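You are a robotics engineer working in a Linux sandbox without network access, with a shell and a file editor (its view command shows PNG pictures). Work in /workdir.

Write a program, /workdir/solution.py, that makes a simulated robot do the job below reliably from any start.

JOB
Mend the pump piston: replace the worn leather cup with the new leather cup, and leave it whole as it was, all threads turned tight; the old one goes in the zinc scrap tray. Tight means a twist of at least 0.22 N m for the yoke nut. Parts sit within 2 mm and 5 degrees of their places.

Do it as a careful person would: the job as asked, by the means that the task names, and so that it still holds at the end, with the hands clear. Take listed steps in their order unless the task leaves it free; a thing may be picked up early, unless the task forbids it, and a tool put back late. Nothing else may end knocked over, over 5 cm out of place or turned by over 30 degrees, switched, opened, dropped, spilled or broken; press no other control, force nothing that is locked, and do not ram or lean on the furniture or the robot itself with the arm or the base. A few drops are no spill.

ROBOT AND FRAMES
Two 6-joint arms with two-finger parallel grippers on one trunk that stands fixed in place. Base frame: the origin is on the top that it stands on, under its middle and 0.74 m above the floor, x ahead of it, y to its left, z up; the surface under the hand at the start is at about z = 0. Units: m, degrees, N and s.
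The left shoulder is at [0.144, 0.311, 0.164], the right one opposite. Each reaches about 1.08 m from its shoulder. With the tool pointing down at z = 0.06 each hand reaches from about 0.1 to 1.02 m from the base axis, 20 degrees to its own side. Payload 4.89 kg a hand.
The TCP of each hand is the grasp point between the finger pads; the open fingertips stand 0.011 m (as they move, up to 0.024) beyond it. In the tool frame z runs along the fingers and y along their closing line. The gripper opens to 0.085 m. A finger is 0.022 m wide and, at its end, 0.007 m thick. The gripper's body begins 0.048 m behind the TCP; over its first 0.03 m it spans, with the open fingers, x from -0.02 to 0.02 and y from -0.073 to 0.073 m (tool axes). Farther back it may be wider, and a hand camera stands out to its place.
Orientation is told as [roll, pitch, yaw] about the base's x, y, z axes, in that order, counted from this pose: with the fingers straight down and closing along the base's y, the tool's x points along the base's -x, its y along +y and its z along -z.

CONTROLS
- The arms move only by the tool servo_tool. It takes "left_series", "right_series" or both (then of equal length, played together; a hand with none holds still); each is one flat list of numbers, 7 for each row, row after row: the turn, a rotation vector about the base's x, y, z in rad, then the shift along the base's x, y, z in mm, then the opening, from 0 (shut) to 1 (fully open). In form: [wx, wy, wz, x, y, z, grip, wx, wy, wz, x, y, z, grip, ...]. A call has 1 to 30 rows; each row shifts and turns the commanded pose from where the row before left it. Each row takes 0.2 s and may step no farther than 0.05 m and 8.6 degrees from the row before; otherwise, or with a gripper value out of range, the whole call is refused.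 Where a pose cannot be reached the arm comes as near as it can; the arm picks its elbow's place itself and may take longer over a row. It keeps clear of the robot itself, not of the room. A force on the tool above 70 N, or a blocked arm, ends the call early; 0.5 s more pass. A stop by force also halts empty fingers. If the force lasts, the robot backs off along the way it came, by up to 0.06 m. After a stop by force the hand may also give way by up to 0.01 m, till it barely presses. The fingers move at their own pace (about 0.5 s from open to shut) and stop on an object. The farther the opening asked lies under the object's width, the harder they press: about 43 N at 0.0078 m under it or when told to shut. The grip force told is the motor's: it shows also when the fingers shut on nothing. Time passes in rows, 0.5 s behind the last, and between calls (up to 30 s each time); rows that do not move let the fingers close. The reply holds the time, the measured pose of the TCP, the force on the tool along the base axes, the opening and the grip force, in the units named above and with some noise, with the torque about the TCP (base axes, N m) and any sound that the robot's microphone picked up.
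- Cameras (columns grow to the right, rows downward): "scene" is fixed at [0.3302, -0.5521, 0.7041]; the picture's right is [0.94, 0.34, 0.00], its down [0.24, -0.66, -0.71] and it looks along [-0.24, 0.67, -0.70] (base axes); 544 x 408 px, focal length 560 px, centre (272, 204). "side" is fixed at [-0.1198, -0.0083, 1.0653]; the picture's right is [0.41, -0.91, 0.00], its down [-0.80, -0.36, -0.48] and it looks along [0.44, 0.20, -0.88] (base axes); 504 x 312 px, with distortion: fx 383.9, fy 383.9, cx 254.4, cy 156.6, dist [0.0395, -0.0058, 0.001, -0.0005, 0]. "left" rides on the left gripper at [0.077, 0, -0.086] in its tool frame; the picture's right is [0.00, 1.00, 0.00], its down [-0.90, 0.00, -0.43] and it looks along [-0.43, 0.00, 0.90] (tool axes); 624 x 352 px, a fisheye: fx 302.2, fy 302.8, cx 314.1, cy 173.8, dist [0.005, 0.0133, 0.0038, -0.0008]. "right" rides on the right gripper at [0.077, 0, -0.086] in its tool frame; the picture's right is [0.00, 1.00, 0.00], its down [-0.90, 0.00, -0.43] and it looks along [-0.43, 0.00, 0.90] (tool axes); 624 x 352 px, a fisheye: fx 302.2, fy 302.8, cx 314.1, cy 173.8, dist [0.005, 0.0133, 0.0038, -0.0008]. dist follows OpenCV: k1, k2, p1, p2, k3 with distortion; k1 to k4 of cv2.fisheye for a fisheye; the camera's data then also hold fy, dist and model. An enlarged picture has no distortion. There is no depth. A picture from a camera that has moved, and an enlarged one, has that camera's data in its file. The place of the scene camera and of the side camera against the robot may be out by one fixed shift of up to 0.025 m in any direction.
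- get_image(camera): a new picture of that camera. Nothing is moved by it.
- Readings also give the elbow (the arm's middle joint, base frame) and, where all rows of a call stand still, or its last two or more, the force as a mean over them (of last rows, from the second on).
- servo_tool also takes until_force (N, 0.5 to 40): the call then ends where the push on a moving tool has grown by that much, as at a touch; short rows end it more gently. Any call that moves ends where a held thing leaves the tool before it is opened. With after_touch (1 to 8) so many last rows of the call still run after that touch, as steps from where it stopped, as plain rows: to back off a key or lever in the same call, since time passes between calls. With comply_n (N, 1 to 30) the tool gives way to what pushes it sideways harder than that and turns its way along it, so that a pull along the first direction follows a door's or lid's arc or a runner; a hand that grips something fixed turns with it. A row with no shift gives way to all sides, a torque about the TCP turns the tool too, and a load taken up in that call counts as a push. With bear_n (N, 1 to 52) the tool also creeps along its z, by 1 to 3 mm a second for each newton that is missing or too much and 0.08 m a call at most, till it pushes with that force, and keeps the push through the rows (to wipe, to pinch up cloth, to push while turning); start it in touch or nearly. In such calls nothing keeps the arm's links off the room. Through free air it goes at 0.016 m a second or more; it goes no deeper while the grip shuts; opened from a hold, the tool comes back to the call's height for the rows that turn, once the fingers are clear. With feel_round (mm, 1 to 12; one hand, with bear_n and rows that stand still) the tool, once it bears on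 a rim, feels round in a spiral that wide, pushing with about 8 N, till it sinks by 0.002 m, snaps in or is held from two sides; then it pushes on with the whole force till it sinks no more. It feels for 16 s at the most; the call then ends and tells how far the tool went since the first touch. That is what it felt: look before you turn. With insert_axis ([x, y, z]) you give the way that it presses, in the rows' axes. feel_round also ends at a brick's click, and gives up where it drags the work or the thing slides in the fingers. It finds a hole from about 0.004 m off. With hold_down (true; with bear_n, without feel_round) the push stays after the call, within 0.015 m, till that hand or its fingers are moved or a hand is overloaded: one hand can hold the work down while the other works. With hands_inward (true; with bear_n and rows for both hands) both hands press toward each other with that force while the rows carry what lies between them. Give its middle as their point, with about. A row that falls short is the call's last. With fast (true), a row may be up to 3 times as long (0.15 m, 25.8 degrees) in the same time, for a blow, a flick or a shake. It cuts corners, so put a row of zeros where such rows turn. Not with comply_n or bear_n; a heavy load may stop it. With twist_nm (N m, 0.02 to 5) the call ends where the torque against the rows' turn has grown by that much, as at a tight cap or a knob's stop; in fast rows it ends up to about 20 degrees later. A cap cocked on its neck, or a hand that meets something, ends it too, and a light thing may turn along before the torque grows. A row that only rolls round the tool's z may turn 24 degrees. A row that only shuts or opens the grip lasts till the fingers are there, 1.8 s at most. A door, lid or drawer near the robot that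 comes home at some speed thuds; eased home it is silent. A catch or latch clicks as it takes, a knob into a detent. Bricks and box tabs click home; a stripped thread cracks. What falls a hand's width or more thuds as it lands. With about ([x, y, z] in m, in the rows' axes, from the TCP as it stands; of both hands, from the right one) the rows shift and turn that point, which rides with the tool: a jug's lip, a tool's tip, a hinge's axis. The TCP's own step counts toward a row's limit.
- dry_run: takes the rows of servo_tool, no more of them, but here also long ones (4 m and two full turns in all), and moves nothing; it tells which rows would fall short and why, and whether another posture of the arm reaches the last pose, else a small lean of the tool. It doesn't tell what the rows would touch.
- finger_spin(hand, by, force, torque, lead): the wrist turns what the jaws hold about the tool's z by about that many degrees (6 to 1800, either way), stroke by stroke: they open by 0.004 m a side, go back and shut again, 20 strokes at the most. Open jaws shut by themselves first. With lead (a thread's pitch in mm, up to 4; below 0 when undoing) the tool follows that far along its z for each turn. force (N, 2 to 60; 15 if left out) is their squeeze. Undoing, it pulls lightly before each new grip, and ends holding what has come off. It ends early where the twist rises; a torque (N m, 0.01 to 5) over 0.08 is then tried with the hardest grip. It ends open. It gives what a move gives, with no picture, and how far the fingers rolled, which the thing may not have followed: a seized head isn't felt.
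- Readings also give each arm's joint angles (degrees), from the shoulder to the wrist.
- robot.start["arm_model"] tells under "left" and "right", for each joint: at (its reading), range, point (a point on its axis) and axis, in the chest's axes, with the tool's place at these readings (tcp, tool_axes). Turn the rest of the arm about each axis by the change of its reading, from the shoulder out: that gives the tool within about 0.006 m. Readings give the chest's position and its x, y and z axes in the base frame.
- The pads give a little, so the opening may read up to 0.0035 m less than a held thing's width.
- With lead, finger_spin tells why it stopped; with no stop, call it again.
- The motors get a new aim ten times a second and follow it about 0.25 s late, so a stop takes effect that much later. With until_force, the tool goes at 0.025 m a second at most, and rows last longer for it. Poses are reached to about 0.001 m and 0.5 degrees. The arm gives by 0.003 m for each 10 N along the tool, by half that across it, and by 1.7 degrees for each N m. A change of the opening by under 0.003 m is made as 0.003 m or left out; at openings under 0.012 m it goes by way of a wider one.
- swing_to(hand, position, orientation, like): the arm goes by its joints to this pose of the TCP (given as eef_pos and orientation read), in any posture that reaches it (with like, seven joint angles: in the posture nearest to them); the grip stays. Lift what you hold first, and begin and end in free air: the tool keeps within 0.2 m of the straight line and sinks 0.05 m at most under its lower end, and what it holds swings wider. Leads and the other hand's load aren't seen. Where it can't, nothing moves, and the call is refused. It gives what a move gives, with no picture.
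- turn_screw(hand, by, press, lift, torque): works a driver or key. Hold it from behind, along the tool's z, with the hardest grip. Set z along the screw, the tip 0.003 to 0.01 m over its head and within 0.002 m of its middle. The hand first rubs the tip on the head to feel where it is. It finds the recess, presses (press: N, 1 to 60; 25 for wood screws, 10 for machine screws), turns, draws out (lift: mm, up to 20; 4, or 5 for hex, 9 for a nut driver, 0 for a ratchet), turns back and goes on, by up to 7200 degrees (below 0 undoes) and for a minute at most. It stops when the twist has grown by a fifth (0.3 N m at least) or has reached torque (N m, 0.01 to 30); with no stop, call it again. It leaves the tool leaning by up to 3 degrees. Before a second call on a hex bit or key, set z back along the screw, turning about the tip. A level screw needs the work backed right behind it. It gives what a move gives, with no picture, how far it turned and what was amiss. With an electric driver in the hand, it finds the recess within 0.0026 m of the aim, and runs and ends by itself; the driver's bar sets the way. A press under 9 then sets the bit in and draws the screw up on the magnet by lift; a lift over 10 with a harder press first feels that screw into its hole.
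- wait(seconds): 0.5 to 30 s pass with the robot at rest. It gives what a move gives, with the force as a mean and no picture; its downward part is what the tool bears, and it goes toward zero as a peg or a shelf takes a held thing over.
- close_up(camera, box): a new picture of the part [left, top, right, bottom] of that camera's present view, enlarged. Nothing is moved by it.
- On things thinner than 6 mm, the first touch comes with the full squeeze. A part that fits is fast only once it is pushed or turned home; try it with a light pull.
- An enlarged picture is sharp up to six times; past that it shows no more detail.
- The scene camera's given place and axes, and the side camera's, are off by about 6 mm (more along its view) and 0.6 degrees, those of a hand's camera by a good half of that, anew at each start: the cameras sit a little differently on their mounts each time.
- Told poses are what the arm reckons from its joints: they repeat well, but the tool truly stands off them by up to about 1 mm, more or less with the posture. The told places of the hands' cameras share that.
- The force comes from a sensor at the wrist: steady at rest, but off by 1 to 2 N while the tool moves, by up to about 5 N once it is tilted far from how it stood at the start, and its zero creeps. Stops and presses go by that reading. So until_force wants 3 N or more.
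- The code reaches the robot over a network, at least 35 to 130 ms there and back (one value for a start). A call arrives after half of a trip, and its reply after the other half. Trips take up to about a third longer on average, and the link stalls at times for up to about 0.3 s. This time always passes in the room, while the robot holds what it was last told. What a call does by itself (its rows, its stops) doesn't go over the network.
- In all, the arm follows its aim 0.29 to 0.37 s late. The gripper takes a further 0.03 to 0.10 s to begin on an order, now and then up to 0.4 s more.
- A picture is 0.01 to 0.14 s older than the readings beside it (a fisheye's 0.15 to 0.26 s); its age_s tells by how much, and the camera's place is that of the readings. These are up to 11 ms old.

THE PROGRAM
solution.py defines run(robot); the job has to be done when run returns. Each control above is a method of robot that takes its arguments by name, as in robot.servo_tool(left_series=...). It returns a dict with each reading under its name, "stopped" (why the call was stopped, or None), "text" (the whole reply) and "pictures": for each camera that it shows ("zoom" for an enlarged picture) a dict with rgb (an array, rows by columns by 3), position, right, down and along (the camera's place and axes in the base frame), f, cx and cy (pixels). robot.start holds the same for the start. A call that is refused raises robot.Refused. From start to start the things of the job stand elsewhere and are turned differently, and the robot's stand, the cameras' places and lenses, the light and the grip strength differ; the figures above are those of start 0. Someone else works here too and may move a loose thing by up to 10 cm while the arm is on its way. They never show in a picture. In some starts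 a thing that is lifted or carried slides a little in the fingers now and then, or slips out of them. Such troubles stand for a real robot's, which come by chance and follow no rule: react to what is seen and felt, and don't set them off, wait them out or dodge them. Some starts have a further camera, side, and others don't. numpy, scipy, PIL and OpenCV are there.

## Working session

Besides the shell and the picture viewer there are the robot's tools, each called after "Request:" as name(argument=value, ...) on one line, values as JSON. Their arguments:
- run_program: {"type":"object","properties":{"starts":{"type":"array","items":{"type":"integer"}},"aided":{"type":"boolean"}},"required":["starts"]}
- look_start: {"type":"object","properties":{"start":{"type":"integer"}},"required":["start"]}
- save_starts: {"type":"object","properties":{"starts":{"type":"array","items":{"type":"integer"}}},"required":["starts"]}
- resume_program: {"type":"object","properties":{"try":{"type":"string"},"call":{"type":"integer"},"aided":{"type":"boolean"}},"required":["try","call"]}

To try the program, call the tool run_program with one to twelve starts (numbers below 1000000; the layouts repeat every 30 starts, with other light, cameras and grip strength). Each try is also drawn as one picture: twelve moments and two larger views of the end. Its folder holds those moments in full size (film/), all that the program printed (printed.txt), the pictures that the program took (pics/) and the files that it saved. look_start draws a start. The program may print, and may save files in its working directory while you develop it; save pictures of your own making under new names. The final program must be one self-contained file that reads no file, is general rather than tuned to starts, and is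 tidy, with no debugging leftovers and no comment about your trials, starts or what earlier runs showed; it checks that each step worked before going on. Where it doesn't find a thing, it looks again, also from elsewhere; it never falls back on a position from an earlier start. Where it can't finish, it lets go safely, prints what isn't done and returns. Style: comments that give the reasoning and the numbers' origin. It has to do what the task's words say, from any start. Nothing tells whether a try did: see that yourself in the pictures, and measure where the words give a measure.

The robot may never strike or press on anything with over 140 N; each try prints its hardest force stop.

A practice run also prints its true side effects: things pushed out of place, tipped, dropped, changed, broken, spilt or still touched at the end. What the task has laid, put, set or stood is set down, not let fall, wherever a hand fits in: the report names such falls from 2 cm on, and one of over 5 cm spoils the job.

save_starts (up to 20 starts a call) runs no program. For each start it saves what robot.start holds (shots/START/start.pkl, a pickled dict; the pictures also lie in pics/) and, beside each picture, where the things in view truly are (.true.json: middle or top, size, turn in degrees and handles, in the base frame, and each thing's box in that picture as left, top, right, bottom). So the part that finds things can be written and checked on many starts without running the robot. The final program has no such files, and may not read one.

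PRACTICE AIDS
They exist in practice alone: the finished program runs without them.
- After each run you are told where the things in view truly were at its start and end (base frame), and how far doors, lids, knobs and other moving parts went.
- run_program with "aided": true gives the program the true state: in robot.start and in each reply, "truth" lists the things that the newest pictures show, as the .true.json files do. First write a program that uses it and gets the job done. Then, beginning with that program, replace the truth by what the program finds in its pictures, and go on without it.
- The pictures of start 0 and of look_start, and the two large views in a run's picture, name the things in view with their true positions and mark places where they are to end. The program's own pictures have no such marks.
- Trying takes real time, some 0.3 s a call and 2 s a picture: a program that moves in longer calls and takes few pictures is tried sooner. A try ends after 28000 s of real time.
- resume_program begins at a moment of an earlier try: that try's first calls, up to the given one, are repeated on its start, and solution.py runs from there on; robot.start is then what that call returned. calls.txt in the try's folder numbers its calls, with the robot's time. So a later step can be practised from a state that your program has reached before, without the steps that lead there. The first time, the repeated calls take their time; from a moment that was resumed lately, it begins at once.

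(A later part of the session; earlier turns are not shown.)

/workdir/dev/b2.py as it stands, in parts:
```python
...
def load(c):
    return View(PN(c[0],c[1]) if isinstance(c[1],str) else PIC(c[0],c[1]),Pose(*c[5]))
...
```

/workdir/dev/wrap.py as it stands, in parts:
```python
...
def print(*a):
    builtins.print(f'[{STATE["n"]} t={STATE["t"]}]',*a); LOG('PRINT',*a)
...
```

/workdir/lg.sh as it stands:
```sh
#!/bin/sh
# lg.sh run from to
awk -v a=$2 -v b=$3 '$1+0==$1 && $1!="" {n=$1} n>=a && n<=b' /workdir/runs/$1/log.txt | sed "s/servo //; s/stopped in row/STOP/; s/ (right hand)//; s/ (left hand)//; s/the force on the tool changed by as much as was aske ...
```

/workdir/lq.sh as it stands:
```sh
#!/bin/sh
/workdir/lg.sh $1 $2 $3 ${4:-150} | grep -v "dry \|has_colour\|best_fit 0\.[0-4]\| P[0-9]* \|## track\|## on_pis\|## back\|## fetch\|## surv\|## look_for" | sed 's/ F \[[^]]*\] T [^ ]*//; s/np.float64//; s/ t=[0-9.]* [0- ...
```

View /workdir/runs/033_start64/film.png

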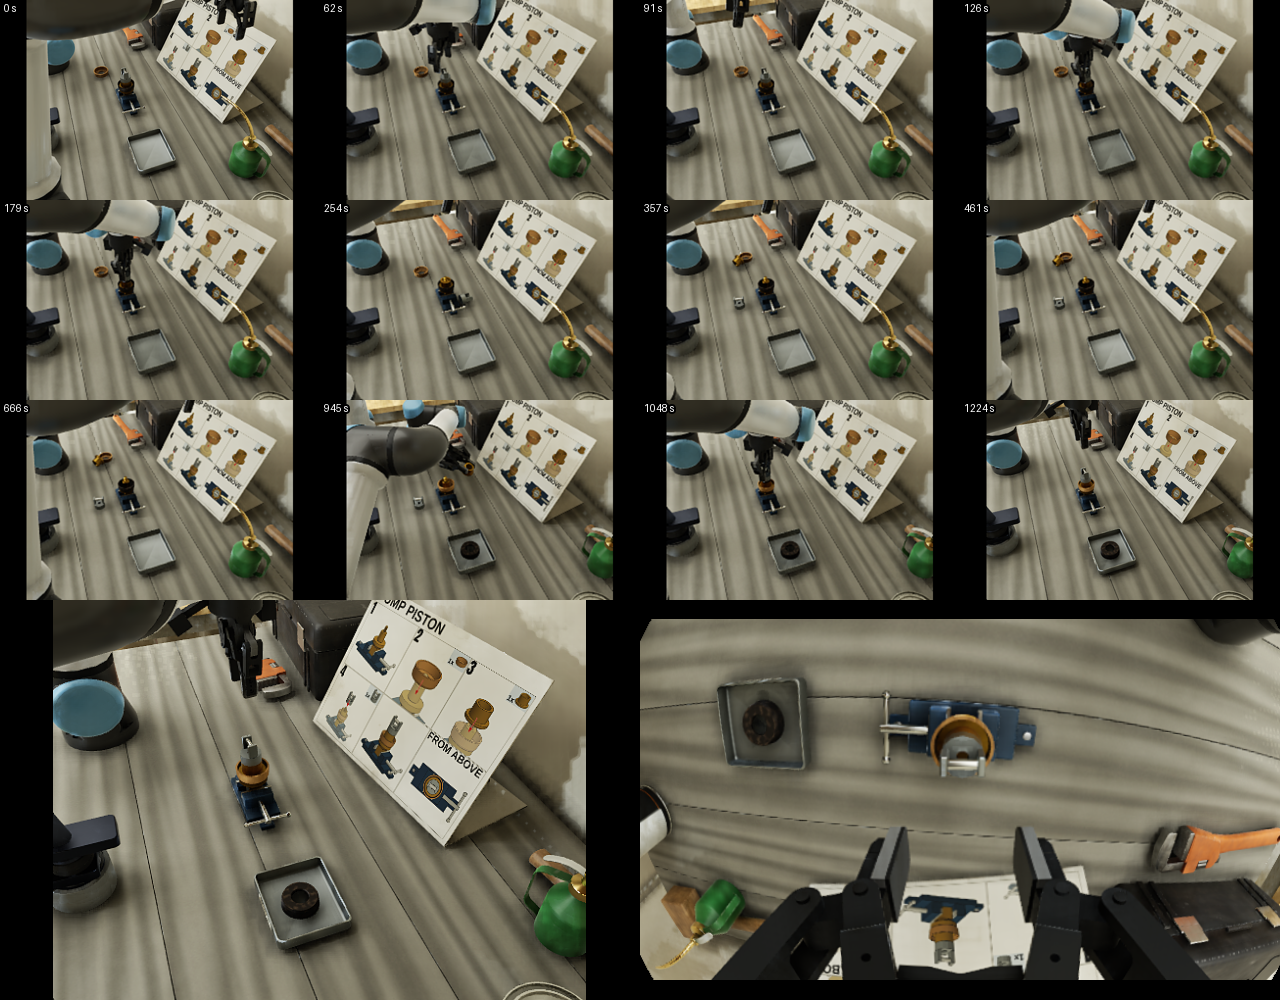

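```bash
cd /workdir && ./lq.sh 033_start13 194 300 130 | cut -c1-140 | head -24; grep "^2[0-9][0-9] dry" runs/033_start13/log.txt | cut -d' ' -f3- | cut -c1-130 | sed 's/[0-9.]\+/N/g' | sort | uniq -c; echo; ./lq.sh 033_start47 155 230 130 | cut -c1-140 | head -40; echo;  ./lq.sh 033_start37 465 620 130 | grep -B2 "STOP\|PRINT\|choose (" | cut -c1-140 | head -50; python -c "
import pickle,glob
s=pickle.load(open(glob.glob('/workdir/shots/*/start.pkl')[0],'rb')); print(s['arm_model']['left'])"
```

```text
194 r g50  -> [293.9,45.2,147.8] [0.0,-0.1,-29.8] 50.2 0.1
PRINT Setback: the worn cup has left the fingers.
195 r g50 u25 -> [292.8,45.3,164.6] [-0.1,-0.1,-29.8] 50.2 0.1
## scrap_worn_cup
196 r g85  -> [300.1,49.8,164.8] [-0.1,0.4,-29.8] 85.1 0.1
      TRUE worn cup [0.302,0.042,0.086] -101.0 44 [0.055,0.117]
## find worn cup
199 r g85  -> [299.6,49.7,379.9] [0.1,20.2,-0.2] 85.1 0.1
    best_fit 0.51 [267.2,61.0,154.0] [-118.0,81.6,64.2] tilt 94 n240
    best_fit 0.50 [530.8,-319.6,66.9] [-1.1,70.9,-129.4] tilt 71 n240
    best_fit 0.68 [268.1,-0.2,27.7] [-3.2,88.7,-3.0] tilt 89 n38
    best_fit 0.56 [251.6,34.5,81.0] [28.1,85.2,30.4] tilt 86 n240
209 r g85  -> [299.8,-100.2,380.5] [0.0,32.0,-0.1] 85.1 0.1
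    best_fit 0.54 [292.6,-5.6,124.9] [52.4,81.1,-133.1] tilt 85 n240
219 r g85  -> [299.7,130.5,380.0] [-0.4,32.2,-0.5] 85.1 0.1
    best_fit 0.55 [255.0,83.4,85.5] [-141.5,88.3,-145.3] tilt 91 n240
    best_fit 0.80 [485.7,513.7,27.0] [3.3,64.6,128.0] tilt 65 n240
## pick_up worn cup 
227 r g85  -> [299.6,49.7,165.0] [-0.2,0.2,-0.1] 85.1 0.1
    choose None
244 l g85  -> [232.2,199.8,580.0] [0.0,-0.2,-24.8] 85.1 0.1
    choose None
261 l g85  -> [404.6,118.7,580.2] [-0.1,0.2,-25.3] 85.1 0.0
    choose None
      3 right every row is in reach
      4 right right hand would fall short: row N, N, N (row N: joint N at its end (N is at the shoulder); short by N m and N deg
      8 right right hand would fall short: row N, N, N, N (row N: joint N at its end (N is at the shoulder); short by N m and N
     16 right right hand would fall short: row N, N, N, N, N (row N: joint N at its end (N is at the shoulder); short by N m and
      8 right right hand would fall short: row N, N, N, N, N, N (row N: joint N at its end (N is at the shoulder); short by N m
      4 right right hand would fall short: row N, N, N, N, N, N, N (row N: joint N at its end (N is at the shoulder); short by N
     16 right right hand would fall short: row N, N, N, N, N, N, N, N, N, N, N, N, N (row N: joint N at its end (N is at the
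      8 right right hand would fall short: row N, N, N, N, N, N, N, N, N, N, N, N, N, N (row N: joint N at its end (N is at

155 l g50  -> [195.0,26.8,143.3] [0.0,0.1,-150.0] 50.4 0.0
PRINT Setback: the worn cup has left the fingers.
156 l g50 u25 -> [195.1,27.1,165.2] [0.0,0.1,-150.0] 50.4 0.0
## scrap_worn_cup
157 l g85  -> [199.5,-0.3,164.9] [0.0,0.1,-149.9] 85.2 0.0
      TRUE worn cup [-0.181,-0.48,-0.712] 127.0 85 [-0.742,-0.682]
## find worn cup
160 l g85  -> [300.8,50.5,379.7] [-0.2,20.0,0.0] 85.2 0.1
161 l g85  -> [300.8,50.6,379.6] [-0.2,20.0,-0.1] 85.2 0.1
      TRUE worn cup [0.008,0.043,-0.712] 114.0 85 [-0.75,-0.674]
      TRUE worn cup [-0.214,0.188,-0.712] -86.0 85 [-0.742,-0.682]
      TRUE worn cup [-0.348,0.186,-0.712] 12.0 85 [-0.745,-0.679]
      TRUE worn cup [-0.47,0.134,-0.712] 57.0 85 [-0.746,-0.678]
      TRUE worn cup [-0.589,-0.008,-0.712] 71.0 85 [-0.753,-0.671]
    best_fit 0.63 [317.0,-102.7,20.8] [-23.9,78.2,-24.7] tilt 79 n240
      TRUE worn cup [-0.317,-0.491,-0.712] 176.0 85 [-0.751,-0.673]
      TRUE worn cup [0.032,-0.121,-0.731] 117.0 0 [-0.74,-0.723]
    best_fit 0.67 [212.3,-26.3,29.0] [-179.9,87.6,-179.6] tilt 92 n38
    best_fit 0.56 [187.2,-29.8,111.9] [-153.1,78.2,-151.8] tilt 100 n240
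## pick_up worn cup 
170 l g85  -> [199.9,0.5,165.3] [-0.1,-0.1,-0.1] 85.2 0.2
    choose (26,[227.0,-26.0,38.0,0.0,-30.0,-180.0],(8.79))
172 l g73  -> [228.1,-25.1,102.7] [0.1,-30.1,-179.9] 73.2 0.1
173 l g73  -> [228.0,-24.9,102.9] [0.1,-30.0,-179.9] 73.2 0.0
    best_fit 0.50 [214.8,-14.1,27.2] [169.3,86.6,75.3] tilt 93 n38
    best_fit 0.66 [227.6,-25.9,34.8] [175.9,48.6,174.1] tilt 131 n240
PRINT Setback: the worn cup does not lie as it was last seen.
176 l g73 u25 -> [227.9,-24.7,165.4] [0.1,-30.0,-179.9] 73.2 0.1
## scrap_worn_cup
177 l g85  -> [200.6,0.2,164.8] [-0.1,-0.3,-155.1] 85.2 0.0
## find worn cup
180 l g85  -> [302.3,51.2,379.3] [-0.2,20.0,0.0] 85.2 0.0
181 l g85  -> [302.2,51.3,379.3] [-0.2,20.0,-0.1] 85.2 0.1
    best_fit 0.65 [313.6,-100.7,44.0] [34.4,77.1,35.1] tilt 79 n240
    best_fit 0.76 [160.5,-132.3,48.8] [-177.5,79.8,-177.3] tilt 100 n240
191 l g85  -> [301.3,-99.8,380.3] [0.0,32.1,0.0] 85.2 0.1
    best_fit 0.62 [351.4,-86.0,28.6] [175.2,84.6,-4.1] tilt 95 n38
    best_fit 0.61 [352.6,-117.0,17.8] [175.7,84.4,-3.6] tilt 96 n240
    best_fit 0.69 [190.1,-130.5,175.9] [-174.8,78.3,-174.5] tilt 102 n240
    best_fit 0.56 [211.5,-32.5,28.5] [166.5,88.2,166.2] tilt 92 n38

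465 r g72  -> [197.9,348.4,87.3] [0.0,0.0,159.7] 71.9 0.0
PRINT Setback: the new cup does not lie as it was last seen.
--
    choose None
498 l g85  -> [231.5,199.7,579.7] [0.2,-0.2,-25.0] 85.3 0.1
    choose (18,[220.0,426.0,22.0,0.0,0.0,142.0],(0.31))
504 r g72  -> [219.6,425.8,87.8] [0.1,0.0,142.4] 71.9 0.0
    best_fit 0.91 [219.9,428.2,0.1] [0.0,0.0,2.4] tilt 0 n1
506 r g72 u6 -> [219.3,426.7,58.9] [0.1,0.0,142.4] 71.9 0.1 STOP 2: force
PRINT Setback: the hand was stopped on its way.
--
    choose None
537 l g85  -> [231.1,200.0,579.5] [0.3,0.0,-25.0] 85.3 0.0
    choose (18,[220.0,426.0,22.0,0.0,0.0,-41.0],(0.36))
541 r g72  -> [219.5,425.2,86.9] [-0.2,0.2,-40.6] 71.9 0.1
    best_fit 0.95 [219.8,428.3,0.1] [0.0,0.0,-0.9] tilt 0 n1
543 r g72 u6 -> [220.1,426.0,57.6] [-0.3,0.2,-40.6] 71.9 0.1 STOP 2: force
PRINT Setback: the hand was stopped on its way.
--
    choose None
570 l g85  -> [231.4,200.2,578.8] [0.0,0.0,-24.8] 85.3 0.1
    choose (18,[220.0,426.0,22.0,0.0,0.0,40.0],(0.38))
--
    best_fit 0.89 [220.0,428.4,-0.0] [0.0,0.0,0.0] tilt 0 n1
578 r g72 u4 -> [220.3,428.2,24.0] [0.1,0.1,39.7] 71.9 0.0
579 r g52  -> [220.2,428.2,24.5] [-0.1,-0.3,40.3] 54.8 5.3 STOP 1: the held thin
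--
586 r g52  -> [236.3,416.9,92.4] [0.0,-0.3,40.2] 53.1 0.1
587 r g52  -> [236.4,416.9,92.2] [0.0,-0.3,40.2] 53.1 0.1
PRINT Setback: the new cup has left the fingers.
--
## pick_up new cup 
597 r g85  -> [200.8,100.5,165.5] [-0.1,0.1,0.2] 85.3 0.0
    choose (18,[250.0,420.0,25.0,0.0,0.0,40.0],(0.25))
--
    best_fit 0.89 [250.6,422.6,-0.5] [0.0,0.0,0.0] tilt 0 n1
603 r g72 u4 -> [251.1,422.6,22.5] [0.0,0.1,39.9] 71.9 0.1
604 r g52  -> [251.0,422.6,22.2] [0.1,0.1,39.9] 54.5 4.4 STOP 1: the held thing l
--
## put_on spreader ring
## pick_up spreader ring 
    choose (26,[364.0,-530.0,34.0,0.0,40.0,-111.0],(8.41))
616 r g63  -> [364.1,-530.3,138.5] [-0.4,40.2,-110.9] 63.5 0.8 stops so fa
PRINT Setback: the hand was stopped on its way.
{'at': [-27.8, -3.18, 0.01, 90.41, 87.26, 89.97, -27.78], 'range': [[-170.0, 170.0], [-95.0, 112.0], [0.0, 0.0], [2.0, 164.0], [-66.0, 273.0], [-170.0, 170.0], [-175.0, 175.0]], 'point': [[0.06, 0.42, 0.0], [0.1244, 0.2979, 0.0], [0.1244, 0.2979, 0.0], [0.0424, 0.4028, 0.4244], [0.3888, 0.5854, 0.4433], [0.448, 0.4731, 0.4433], [0.5365, 0.5197, 0.3434]], 'axis': [[0.0, 0.0, -1.0], [-0.4664, 0.8846, 0.0], [0.0, 0.0, 0.0], [-0.4664, 0.8846, 0.0], [0.4664, -0.8846, 0.0], [0.8846, 0.4664, 0.0005], [-0.0007, 0.0002, 1.0]], 'slides': [False, False, False, False, False, False, False], 'tcp': [0.5366, 0.5197, 0.2013], 'tool_axes': [[-1.0, -0.0002, -0.0007], [-0.0002, 1.0, -0.0002], [0.0007, -0.0002, -1.0]]}
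```

```bash
cd /workdir && wc -l src/*.py && cat mk.sh && ls dev runs | head -100
```

```text
   78 src/a_head.py
  177 src/b_shapes.py
  178 src/c_vision.py
  170 src/d_find.py
  206 src/e_hand.py
  394 src/f_job.py
  326 src/g_steps.py
 1529 total
#!/bin/sh
cd /workdir
if [ "$1" = final ]; then cat src/*.py > solution.py; else cat src/*.py dev/wrap.py "$@" > solution.py; fi
python -m py_compile solution.py && (python -m pyflakes solution.py 2>/dev/null; wc -l solution.py)
dev:
M.pkl
b2.py
base.py
bench.py
cam4.npy
cases.pkl
dims.py
e1.py
e10.py
e2.py
e3.py
e4.py
e5.py
e6.py
e7.py
e8.py
e9.py
epi.py
lib.py
r.py
resume.py
sub.py
t1.py
t10.py
t2.py
t3.py
t4.py
t5.py
t6.py
t7.py
t8.py
t9.py
tort.py
tp.py
v1.py
v2.py
wrap.py
x.py
x1.py

runs:
002_start7
003_start4
004_start4
005_start4
006_start7
007_start4
008_start0
008_start12
008_start18
008_start6
008_start7
008_start9
009_start18
009_start6
009_start9
010_start6
011_start6
012_start6
013_start6
014_start6
015_start6
016_start6
017_start12
017_start18
017_start6
017_start7
018_start0
018_start11
018_start12
018_start13
018_start3
018_start6
019_start0
019_start1
019_start10
019_start2
019_start4
019_start5
019_start8
019_start9
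020_start14
020_start15
020_start16
020_start17
020_start19
020_start30
020_start37
020_start43
021_start17
022_start0
022_start14
022_start15
022_start8
023_start12
023_start17
023_start18
023_start30
023_start43
```

```bash
cd /workdir && cat src/a_head.py src/b_shapes.py src/c_vision.py
```

```text
"""Replace the worn leather cup of a pump piston that stands in a vice.

From the bottom up the piston is: brass body with boss and stud, leather cup (mouth up),
spreader ring (flange down), yoke nut. The program unscrews the nut, sets nut and ring on the
bench, lays the worn cup in the tray, fits the new cup, and puts ring and nut back.

Everything is found with the hand cameras, by fitting the edges of 3-D models to the pictures.
Lengths are in metres and angles in degrees unless a comment says otherwise.
"""
from collections import namedtuple
from itertools import product

import cv2
import numpy as np
from scipy import ndimage
from scipy.spatial import cKDTree
from scipy.spatial.transform import Rotation

MM = 0.001
UP = np.array([0.0, 0.0, 1.0])


class GiveUp(Exception):
    """A step could not be done, even after trying again."""


class Setback(Exception):
    """A step went wrong in a way that is worth another try."""


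def turn(roll=0.0, pitch=0.0, yaw=0.0):
    return Rotation.from_euler("xyz", [roll, pitch, yaw], degrees=True).as_matrix()


def unit(v):
    return v / np.maximum(np.linalg.norm(v, axis=-1, keepdims=True), 1e-12)


def wrap(angle, period=360.0):
    return (angle + period / 2) % period - period / 2


def apart(a, b):
    """Distance between two points as seen from above."""
    return float(np.hypot(a[0] - b[0], a[1] - b[1]))


class Pose(namedtuple("Pose", "p axes")):
    """A frame: its origin and its three axes as columns. a @ b is b given in the frame a."""

    def __matmul__(self, other):
        return Pose(self.p + self.axes @ other.p, self.axes @ other.axes)

    def inverse(self):
        return Pose(-self.axes.T @ self.p, self.axes.T)

    def apply(self, points):
        return points @ self.axes.T + self.p

    def nudged(self, step):
        """Shifted by step[:3] and turned about its origin by the rotation vector step[3:] (rad)."""
        return Pose(self.p + step[:3], Rotation.from_rotvec(step[3:]).as_matrix() @ self.axes)

    @property
    def tilt(self):
        return float(np.degrees(np.arccos(np.clip(self.axes[2, 2], -1, 1))))

    @property
    def yaw(self):
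        return float(np.degrees(np.arctan2(-self.axes[0, 1], self.axes[1, 1])))


ORIGIN = Pose(np.zeros(3), np.eye(3))


def upright(xy, z=0.0, yaw=0.0):
    return Pose(np.array([xy[0], xy[1], z], float), turn(yaw=yaw))


# ---------------------------------------------------------------------------------------------
# Models of the things
# ---------------------------------------------------------------------------------------------

def loft(rings):
    """Outward-facing quads between successive rings of points; the last ring joins the first."""
    a = np.asarray(rings, float)
    b = np.roll(a, -1, axis=0)
    return np.stack([a, np.roll(a, -1, axis=1), np.roll(b, -1, axis=1), b], 2).reshape(-1, 4, 3)


def lathe(profile, sides=32):
    """A turned solid from its closed, anticlockwise (radius, height) profile."""
    angle = np.arange(sides) * 2 * np.pi / sides
    return loft([np.c_[r * np.cos(angle), r * np.sin(angle), np.full(sides, z)]
                 for r, z in profile])


def block(half_x, half_y, profile):
    """A block with round corners: a turned solid with its quarters drawn apart."""
    angle = np.radians(np.arange(15, 360, 30))
    arc = np.c_[np.cos(angle), np.sin(angle)] / np.cos(angle[0])
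    return loft([np.c_[r * arc + (r > 0) * np.sign(arc) * [half_x, half_y], np.full(12, z)]
                 for r, z in profile])


def box(half_x, y_from, y_to, top):
    profile = [(0, 0), (1, 0), (1, top), (0, top)]
    return block(half_x - 1, (y_to - y_from) / 2 - 1, profile) + [0, (y_from + y_to) / 2, 0]


class Shape:
    """A solid made of quads (given in mm); it tells which of its edges a camera would see."""

    def __init__(self, *solids):
        quads = np.concatenate(solids) * MM
        normals = np.cross(quads[:, 2] - quads[:, 0], quads[:, 3] - quads[:, 1])
        solid = np.linalg.norm(normals, axis=1) > 1e-12
        self.quads, self.normals = quads[solid], unit(normals[solid])
        self.points = np.unique(self.quads.reshape(-1, 3).round(7), axis=0)
        self.middle = (self.points.min(0) + self.points.max(0)) / 2
        self.radius = np.linalg.norm(self.points - self.middle, axis=1).max()
        faces = {}
        for index, quad in enumerate(self.quads.round(7).tolist()):
            for a, b in zip(quad, quad[1:] + quad[:1]):
                if a != b:
                    faces.setdefault(tuple(sorted((tuple(a), tuple(b)))), []).append(index)
        self.ends = np.array([edge for edge, pair in faces.items() if len(pair) == 2])
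        self.sides = np.array([pair for pair in faces.values() if len(pair) == 2])
        # Faces that meet at over 40 degrees differ enough in shade to show a line.
        self.crease = np.prod(self.normals[self.sides], axis=1).sum(1) < np.cos(np.radians(40))

    def edges(self, pose, eye, count=320):
        """Up to count points on the visible creases and outline, and the edges' directions."""
        eye = pose.inverse().apply(eye)
        front = ((eye - self.quads[:, 0]) * self.normals).sum(1) > 0
        facing = front[self.sides].sum(1)
        ends = self.ends[(facing == 1) | (self.crease & (facing == 2))]
        along = ends[:, 1] - ends[:, 0]
        length = np.linalg.norm(along, axis=1)
        run = np.cumsum(length)
        marks = (np.arange(count) + 0.5) * run[-1] / count
        edge = np.searchsorted(run, marks)
        points = ends[edge, 1] - along[edge] * ((run[edge] - marks) / length[edge])[:, None]
        # A point is hidden if, seen from the eye, it is a positive mix of a triangle's corners
        # whose shares add up to more than one.
        quads = self.quads[front] - eye
        triangles = np.concatenate([quads[:, :3], quads[:, [0, 2, 3]]])
        triangles = triangles[np.abs(np.linalg.det(triangles)) > 1e-13]
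        shares = (points - eye) @ np.linalg.inv(triangles)
        seen = ~((shares.min(2) > -1e-9) & (shares.sum(2) > 1.001)).any(0)
        return points[seen], unit(along[edge][seen])

    def lowest(self, pose):
        return pose.apply(self.points)[:, 2].min()

    def resting(self, axes, spot):
        """The pose with these axes that has its middle over a spot and just touches its level."""
        x, y, _ = axes @ self.middle
        return Pose(spot - [x, y, (self.points @ axes[2]).min()], axes)


def yoke_nut():
    """A twelve-sided nut that carries two lugs with a pin between them, along its y."""
    body = lathe([(5.3, 0), (18, 0), (18, 16), (5.3, 16)], 12)
    lug = block(5.4, 1.4, [(0, 16), (1.5, 16), (1.5, 38.9), (1.1, 39.6), (0.4, 40), (0, 40)])
    pin = lathe([(0, -11), (3.95, -11), (3.95, 11), (0, 11)], 16) @ turn(roll=90).T
    return np.concatenate([body, lug + [0, 13.8, 0], lug - [0, 13.8, 0], pin + [0, 0, 33]])


# Tests on a colour's warmth and lightness against the bench's (see tint), set about half way
# between the values of the thing and of the bench.
def is_warm(warmth, lightness):
    return warmth > 0.35


def is_dark(warmth, lightness):
    return (lightness < -0.5) & (warmth > -0.4) & (warmth < 0.35)


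def is_grey(warmth, lightness):
    return (lightness > -0.8) & (warmth > -0.45) & (warmth < 0.25)


class Thing:
    """A thing's model. period is the turn about its axis after which it looks the same."""

    def __init__(self, name, solid, colour, period=0):
        self.name, self.solid, self.colour, self.period = name, solid, colour, period
        self.shape = Shape(solid)
        self.height = self.shape.points[:, 2].max()
        self.radius = np.hypot(*self.shape.points[:, :2].T).max()

    def turns(self, pose):
        """The pose, turned about the upright in small steps as far as that shows."""
        step = 10 if self.radius < 0.04 else 5
        yaws = np.arange(-self.period / 2, self.period / 2, step) if self.period else [0]
        return [Pose(pose.p, turn(yaw=yaw) @ pose.axes) for yaw in yaws]


class Part(Thing):
    """A part of the piston. All lengths are given in mm.

    seat: the height of its foot in the finished piston. grip: the height of the TCP over its
    foot in a grasp from above. waist: the height at which to take it when it has fallen over.
    width: its width between the pads. squeeze: the opening asked for to carry it.
    ways: how its shape lets it lie on its side, each as a tilt and a turn about its own axis.
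    """

    def __init__(self, name, solid, colour, seat, grip, waist, width, squeeze, ways, period=0):
        super().__init__(name, solid, colour, period)
        self.seat, self.grip, self.waist = seat * MM, grip * MM, waist * MM
        self.width, self.squeeze = width * MM, squeeze * MM
        self.ways = [(0, 0), (180, 0)] + ways
        # Up to this tilt it rocks back onto its foot, as its weight lies below its middle.
        self.tipping = np.degrees(np.arctan2(self.radius, 0.45 * self.height))


# Dimensions in mm, measured in enlarged pictures. Each origin is the middle of the thing's foot;
# the body's is on the bench under it.
BODY = lathe([(0, 49), (25, 49), (25, 58), (12, 58), (12, 84), (10, 86), (5, 86), (5, 100.4),
              (3.8, 101.6), (0, 101.6)])
CUP = lathe([(12.7, 0), (26.6, 0), (28.1, 8.5), (28.5, 17), (25.4, 17), (24.1, 3.8), (12.7, 3.8)])
SPREADER = lathe([(12.4, 0), (23.5, 0), (23.5, 6), (17.45, 6), (17.45, 28), (12.4, 28)])
BOSS_TOP, STUD_TOP = 86 * MM, 102 * MM

# The fingertips stand 18 to 22 mm beyond the TCP at these widths, so with these grip heights they
# end 4 mm over what lies below: the body's flange, the cup's rim, the ring.
# Metal gets the full squeeze, the hardened worn cup some 15 N, and the soft new one some 4 N,
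# which leaves it nearly round.
WORN = Part("worn leather cup", CUP, is_dark,
            seat=58, grip=22, waist=9, width=56, squeeze=50, ways=[(90, 0)])
NEW = Part("new leather cup", CUP, is_warm,
           seat=58, grip=22, waist=9, width=56, squeeze=52.5, ways=[(90, 0)])
RING = Part("spreader ring", SPREADER, is_warm,
            seat=62, grip=39, waist=23, width=35, squeeze=20, ways=[(105, 0)])
NUT = Part("yoke nut", yoke_nut(), is_grey, period=180,
           seat=90, grip=26, waist=12, width=36, squeeze=24,
           # on both lugs, on one lug, or on a flat
           ways=[(113, 0), (102, 15), (102, -15)] + [(90, spin) for spin in range(15, 180, 30)])

TRAY = Thing("scrap tray", block(47, 57, [(0, 0), (7.5, 0), (7.5, 22), (6, 22), (6, 3), (0, 3)]),
             is_grey, 180)
TRAY_FLOOR = 4 * MM

# The vice (plate, feet, jaws, screw, tommy bar) is bolted down along the bench, round the piston.
VICE = Shape(box(29, -60, 60, 10), box(12, -82, 82, 8), box(25, -35, 35, 45),
             box(5, -85, -35, 38), box(41, -86, -77, 37))
POST = Shape(lathe([(0, 0), (60, 0), (60, 300), (0, 300)]))  # the robot's own camera post


def piston(stack):
    """The body with these parts on it, as one thing."""
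    solid = np.concatenate([BODY] + [part.solid + [0, 0, part.seat / MM] for part in stack])
    return Thing("piston", solid, is_warm, 180 if NUT in stack else 0)


# ---------------------------------------------------------------------------------------------
# Pictures
# ---------------------------------------------------------------------------------------------

DIRECTIONS = 12  # edge directions told apart when searching


class View:
    """A picture and its camera. mount is the camera's true pose in the frame told for it."""

    def __init__(self, picture, mount):
        self.rgb = np.asarray(picture["rgb"], np.float32)
        axes = np.stack([picture[key] for key in ("right", "down", "along")], axis=1)
        self.told = Pose(np.asarray(picture["position"], float), axes)
        self.mount = mount
        self.focal = np.array([picture["f"], picture.get("fy", picture["f"])])
        self.centre = np.array([picture["cx"], picture["cy"]]) - 0.5
        self.fisheye = picture["dist"] if picture.get("model") == "fisheye" else None
        self.size = np.array(self.rgb.shape[1::-1])
        self.maps = {}

    @property
    def camera(self):
        return self.told @ self.mount

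    def bent(self, angle):
        """The fisheye's image radius, in focal lengths, of a ray at this angle (rad)."""
        return angle * (1 + sum(k * angle ** (2 * i + 2) for i, k in enumerate(self.fisheye)))

    def project(self, points, mount=None):
        camera = self.camera if mount is None else self.told @ mount
        q = (points - camera.p) @ camera.axes
        if self.fisheye is None:
            return q[..., :2] / np.maximum(q[..., 2:], MM) * self.focal + self.centre
        angle = np.arctan2(np.linalg.norm(q[..., :2], axis=-1, keepdims=True), q[..., 2:])
        return unit(q[..., :2]) * self.bent(np.minimum(angle, 1.6)) * self.focal + self.centre

    def on_plane(self, pixels, z):
        """Where the rays through these pixels meet the level z."""
        q = (pixels - self.centre) / self.focal
        if self.fisheye is not None:
            angles = np.linspace(0, 1.5, 300)
            radius = np.linalg.norm(q, axis=-1, keepdims=True)
            q = unit(q) * np.tan(np.interp(radius, self.bent(angles), angles))
        camera = self.camera
        rays = q @ camera.axes[:, :2].T + camera.axes[:, 2]
        return camera.p + rays * (z - camera.p[2]) / np.minimum(rays[..., 2:], -1e-3)

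    def scale(self, point):
        """Pixels per metre at this point."""
        return self.focal[0] / np.linalg.norm(point - self.camera.p)

    def inside(self, pixels, margin=0):
        return ((pixels >= margin) & (pixels <= self.size - 1 - margin)).all(-1)

    def lookup(self, image, pixels, *layer):
        """The values of an image (or of layers of it) at the pixels; zero outside the picture."""
        u, v = np.moveaxis(np.clip(np.rint(pixels), 0, self.size - 1).astype(int), -1, 0)
        return image[(*layer, v, u)] * self.inside(pixels)

    def outline(self, pose, points, tangents):
        """A model's edge points in the picture, and the edges' normals there."""
        pixels = self.project(pose.apply(points))
        along = unit(self.project(pose.apply(points + 0.1 * MM * tangents)) - pixels)
        return pixels, np.c_[-along[:, 1], along[:, 0]]

    def edge_maps(self, reach):
        """Per direction, how clearly (0 to 1) an edge runs within reach pixels of each pixel."""
        if reach not in self.maps:
            blur = max(0.7, 0.4 * reach)
            image = cv2.GaussianBlur(np.log(self.rgb + 20), (0, 0), blur)
            dv, du = np.gradient(image * (blur + 0.7), axis=(0, 1))
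            uu, uv, vv = (du * du).sum(2), (du * dv).sum(2), (dv * dv).sum(2)
            disc = cv2.getStructuringElement(cv2.MORPH_ELLIPSE, (reach // 2 * 2 + 1,) * 2)
            maps = []
            for angle in np.arange(DIRECTIONS) * 2 * np.pi / DIRECTIONS:
                # Signed agreement with the direction; steps of under some 7 % in brightness fade.
                agree = ((uu - vv) * np.cos(angle) + 2 * uv * np.sin(angle)) / (uu + vv + 0.06 ** 2)
                spread = cv2.dilate(np.maximum(agree, 0).astype(np.float32) ** 2, disc)
                maps.append(cv2.GaussianBlur(spread, (0, 0), blur))
            self.maps[reach] = np.array(maps)
        return self.maps[reach]

    def covered(self, shape, pose):
        """The pixels that the model covers."""
        mask = np.zeros(self.rgb.shape[:2], np.uint8)
        for quad in np.rint(self.project(pose.apply(shape.quads))).astype(np.int32):
            cv2.fillConvexPoly(mask, quad, 1)
        return mask > 0


def grid(radius, step, first=(1, 0, 0), second=(0, 1, 0)):
    """Shifts that fill a disc, level unless two other directions are given."""
    n = int(np.ceil(radius / step))
    a, b = np.mgrid[-n:n + 1, -n:n + 1].reshape(2, -1) * step
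    keep = np.hypot(a, b) <= radius + step / 2
    return np.outer(a[keep], first) + np.outer(b[keep], second)


def search(view, shape, poses, shifts, step):
    """Slide the model from each pose by all the shifts; returns (score, pose), the best first."""
    scale = view.scale(poses[0].apply(shape.middle))
    maps = view.edge_maps(int(np.clip(round(step * scale), 1, 12)))
    found = []
    for pose in poses:
        points, tangents = shape.edges(pose, view.camera.p, 120)
        _, normals = view.outline(pose, points, tangents)
        angle = np.arctan2(normals[:, 1], normals[:, 0])
        layer = np.rint(angle * DIRECTIONS / np.pi).astype(int) % DIRECTIONS
        scores = view.lookup(maps, view.project(pose.apply(points) + shifts[:, None]), layer).mean(1)
        best = scores.argmax()
        found.append((scores[best], Pose(pose.p + shifts[best], pose.axes)))
    return sorted(found, key=lambda item: -item[0])


def nearest_edges(view, pixels, normals, reach):
    """For each point, how far along its normal the picture's edge lies, and how clear it is."""
    offsets = np.arange(-np.ceil(reach) - 1.5, np.ceil(reach) + 1.6, 0.5)
    line = pixels[:, None] + offsets[:, None] * normals[:, None]
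    sideways = (normals[:, ::-1] * [1, -1])[:, None]
    profile = np.mean([cv2.remap(view.rgb, (line + k * sideways).astype(np.float32), None,
                                 cv2.INTER_LINEAR, borderMode=cv2.BORDER_REPLICATE)
                       for k in (-2, -1, 0, 1, 2)], axis=0)
    slope = np.linalg.norm(ndimage.gaussian_filter1d(profile, 2.0, 1, 1, mode="nearest"), axis=2)
    contrast = slope / (profile.mean(2) + 20)
    before, here, after = slope[:, :-2], slope[:, 1:-1], slope[:, 2:]
    # 0.02 per half pixel is a few times the slope that grain and wood figure give.
    clear = (contrast ** 2 / (contrast ** 2 + 0.02 ** 2))[:, 1:-1] * ((here > before) & (here >= after))
    best = (clear * np.exp(-0.5 * (offsets[1:-1] / reach) ** 2)).argmax(1)
    before, here, after, clear = (a[np.arange(len(best)), best] for a in (before, here, after, clear))
    peak = np.clip(0.25 * (after - before) / np.maximum(2 * here - before - after, 1e-6), -0.25, 0.25)
    return offsets[best + 1] + peak, clear * view.inside(pixels, 2)


Fit = namedtuple("Fit", "support pose")


def refine(views, shape, pose, slack, mount_slack=(0, 0)):
    """Pull the model's edges onto those in the pictures, by robust least squares.

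    slack says how uncertain the pose is: x, y, z in mm, then turns about these axes. With
    mount_slack (mm, degrees) the views' common camera mount is corrected too. The result's
    support is the share of the model's edges that the pictures confirm.
    """
    sigma = np.r_[slack, np.repeat(mount_slack, 3)] * np.tile(np.repeat([MM, np.pi / 180], 3), 2)
    free = np.flatnonzero(sigma)
    start, first_mount = pose, views[0].mount
    x = np.zeros(12)

    def pixels_at(view, points, x):
        return view.project(start.nudged(x[:6]).apply(points), first_mount.nudged(x[6:]))

    for reach in np.array([2.0, 1.5, 1.2, 0.9, 0.7, 0.5, 0.5]) * max(MM, shape.radius / 50):
        rows, misses, weights, hits = [], [], [], []
        for view in views:
            points, tangents = shape.edges(pose, view.camera.p)
            pixels, normals = view.outline(pose, points, tangents)
            span = max(2.0, reach * view.scale(pose.apply(shape.middle)))
            miss, clear = nearest_edges(view, pixels, normals, span)
            slopes = [((pixels_at(view, points, x + 1e-5 * np.eye(12)[i]) - pixels) * normals).sum(1)
                      for i in free]
            rows.append(np.transpose(slopes) * sigma[free] / 1e-5 / span)
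            misses.append(miss / span)
            weights.append(clear)
            hits.append(clear * (np.abs(miss) < 0.7 * span))
        rows, misses, weights = map(np.concatenate, (rows, misses, weights))
        step = np.zeros(len(free))
        for _ in range(4):
            weighted = rows.T * (4 * weights / (1 + (2 * (misses - rows @ step)) ** 2) ** 2)
            step = np.linalg.solve(weighted @ rows + np.eye(len(free)),
                                   weighted @ misses - x[free] / sigma[free])
        x[free] += step * sigma[free]
        pose = start.nudged(x[:6])
        for view in views:
            view.mount = first_mount.nudged(x[6:])
    return Fit(float(np.concatenate(hits).mean()), pose)
```

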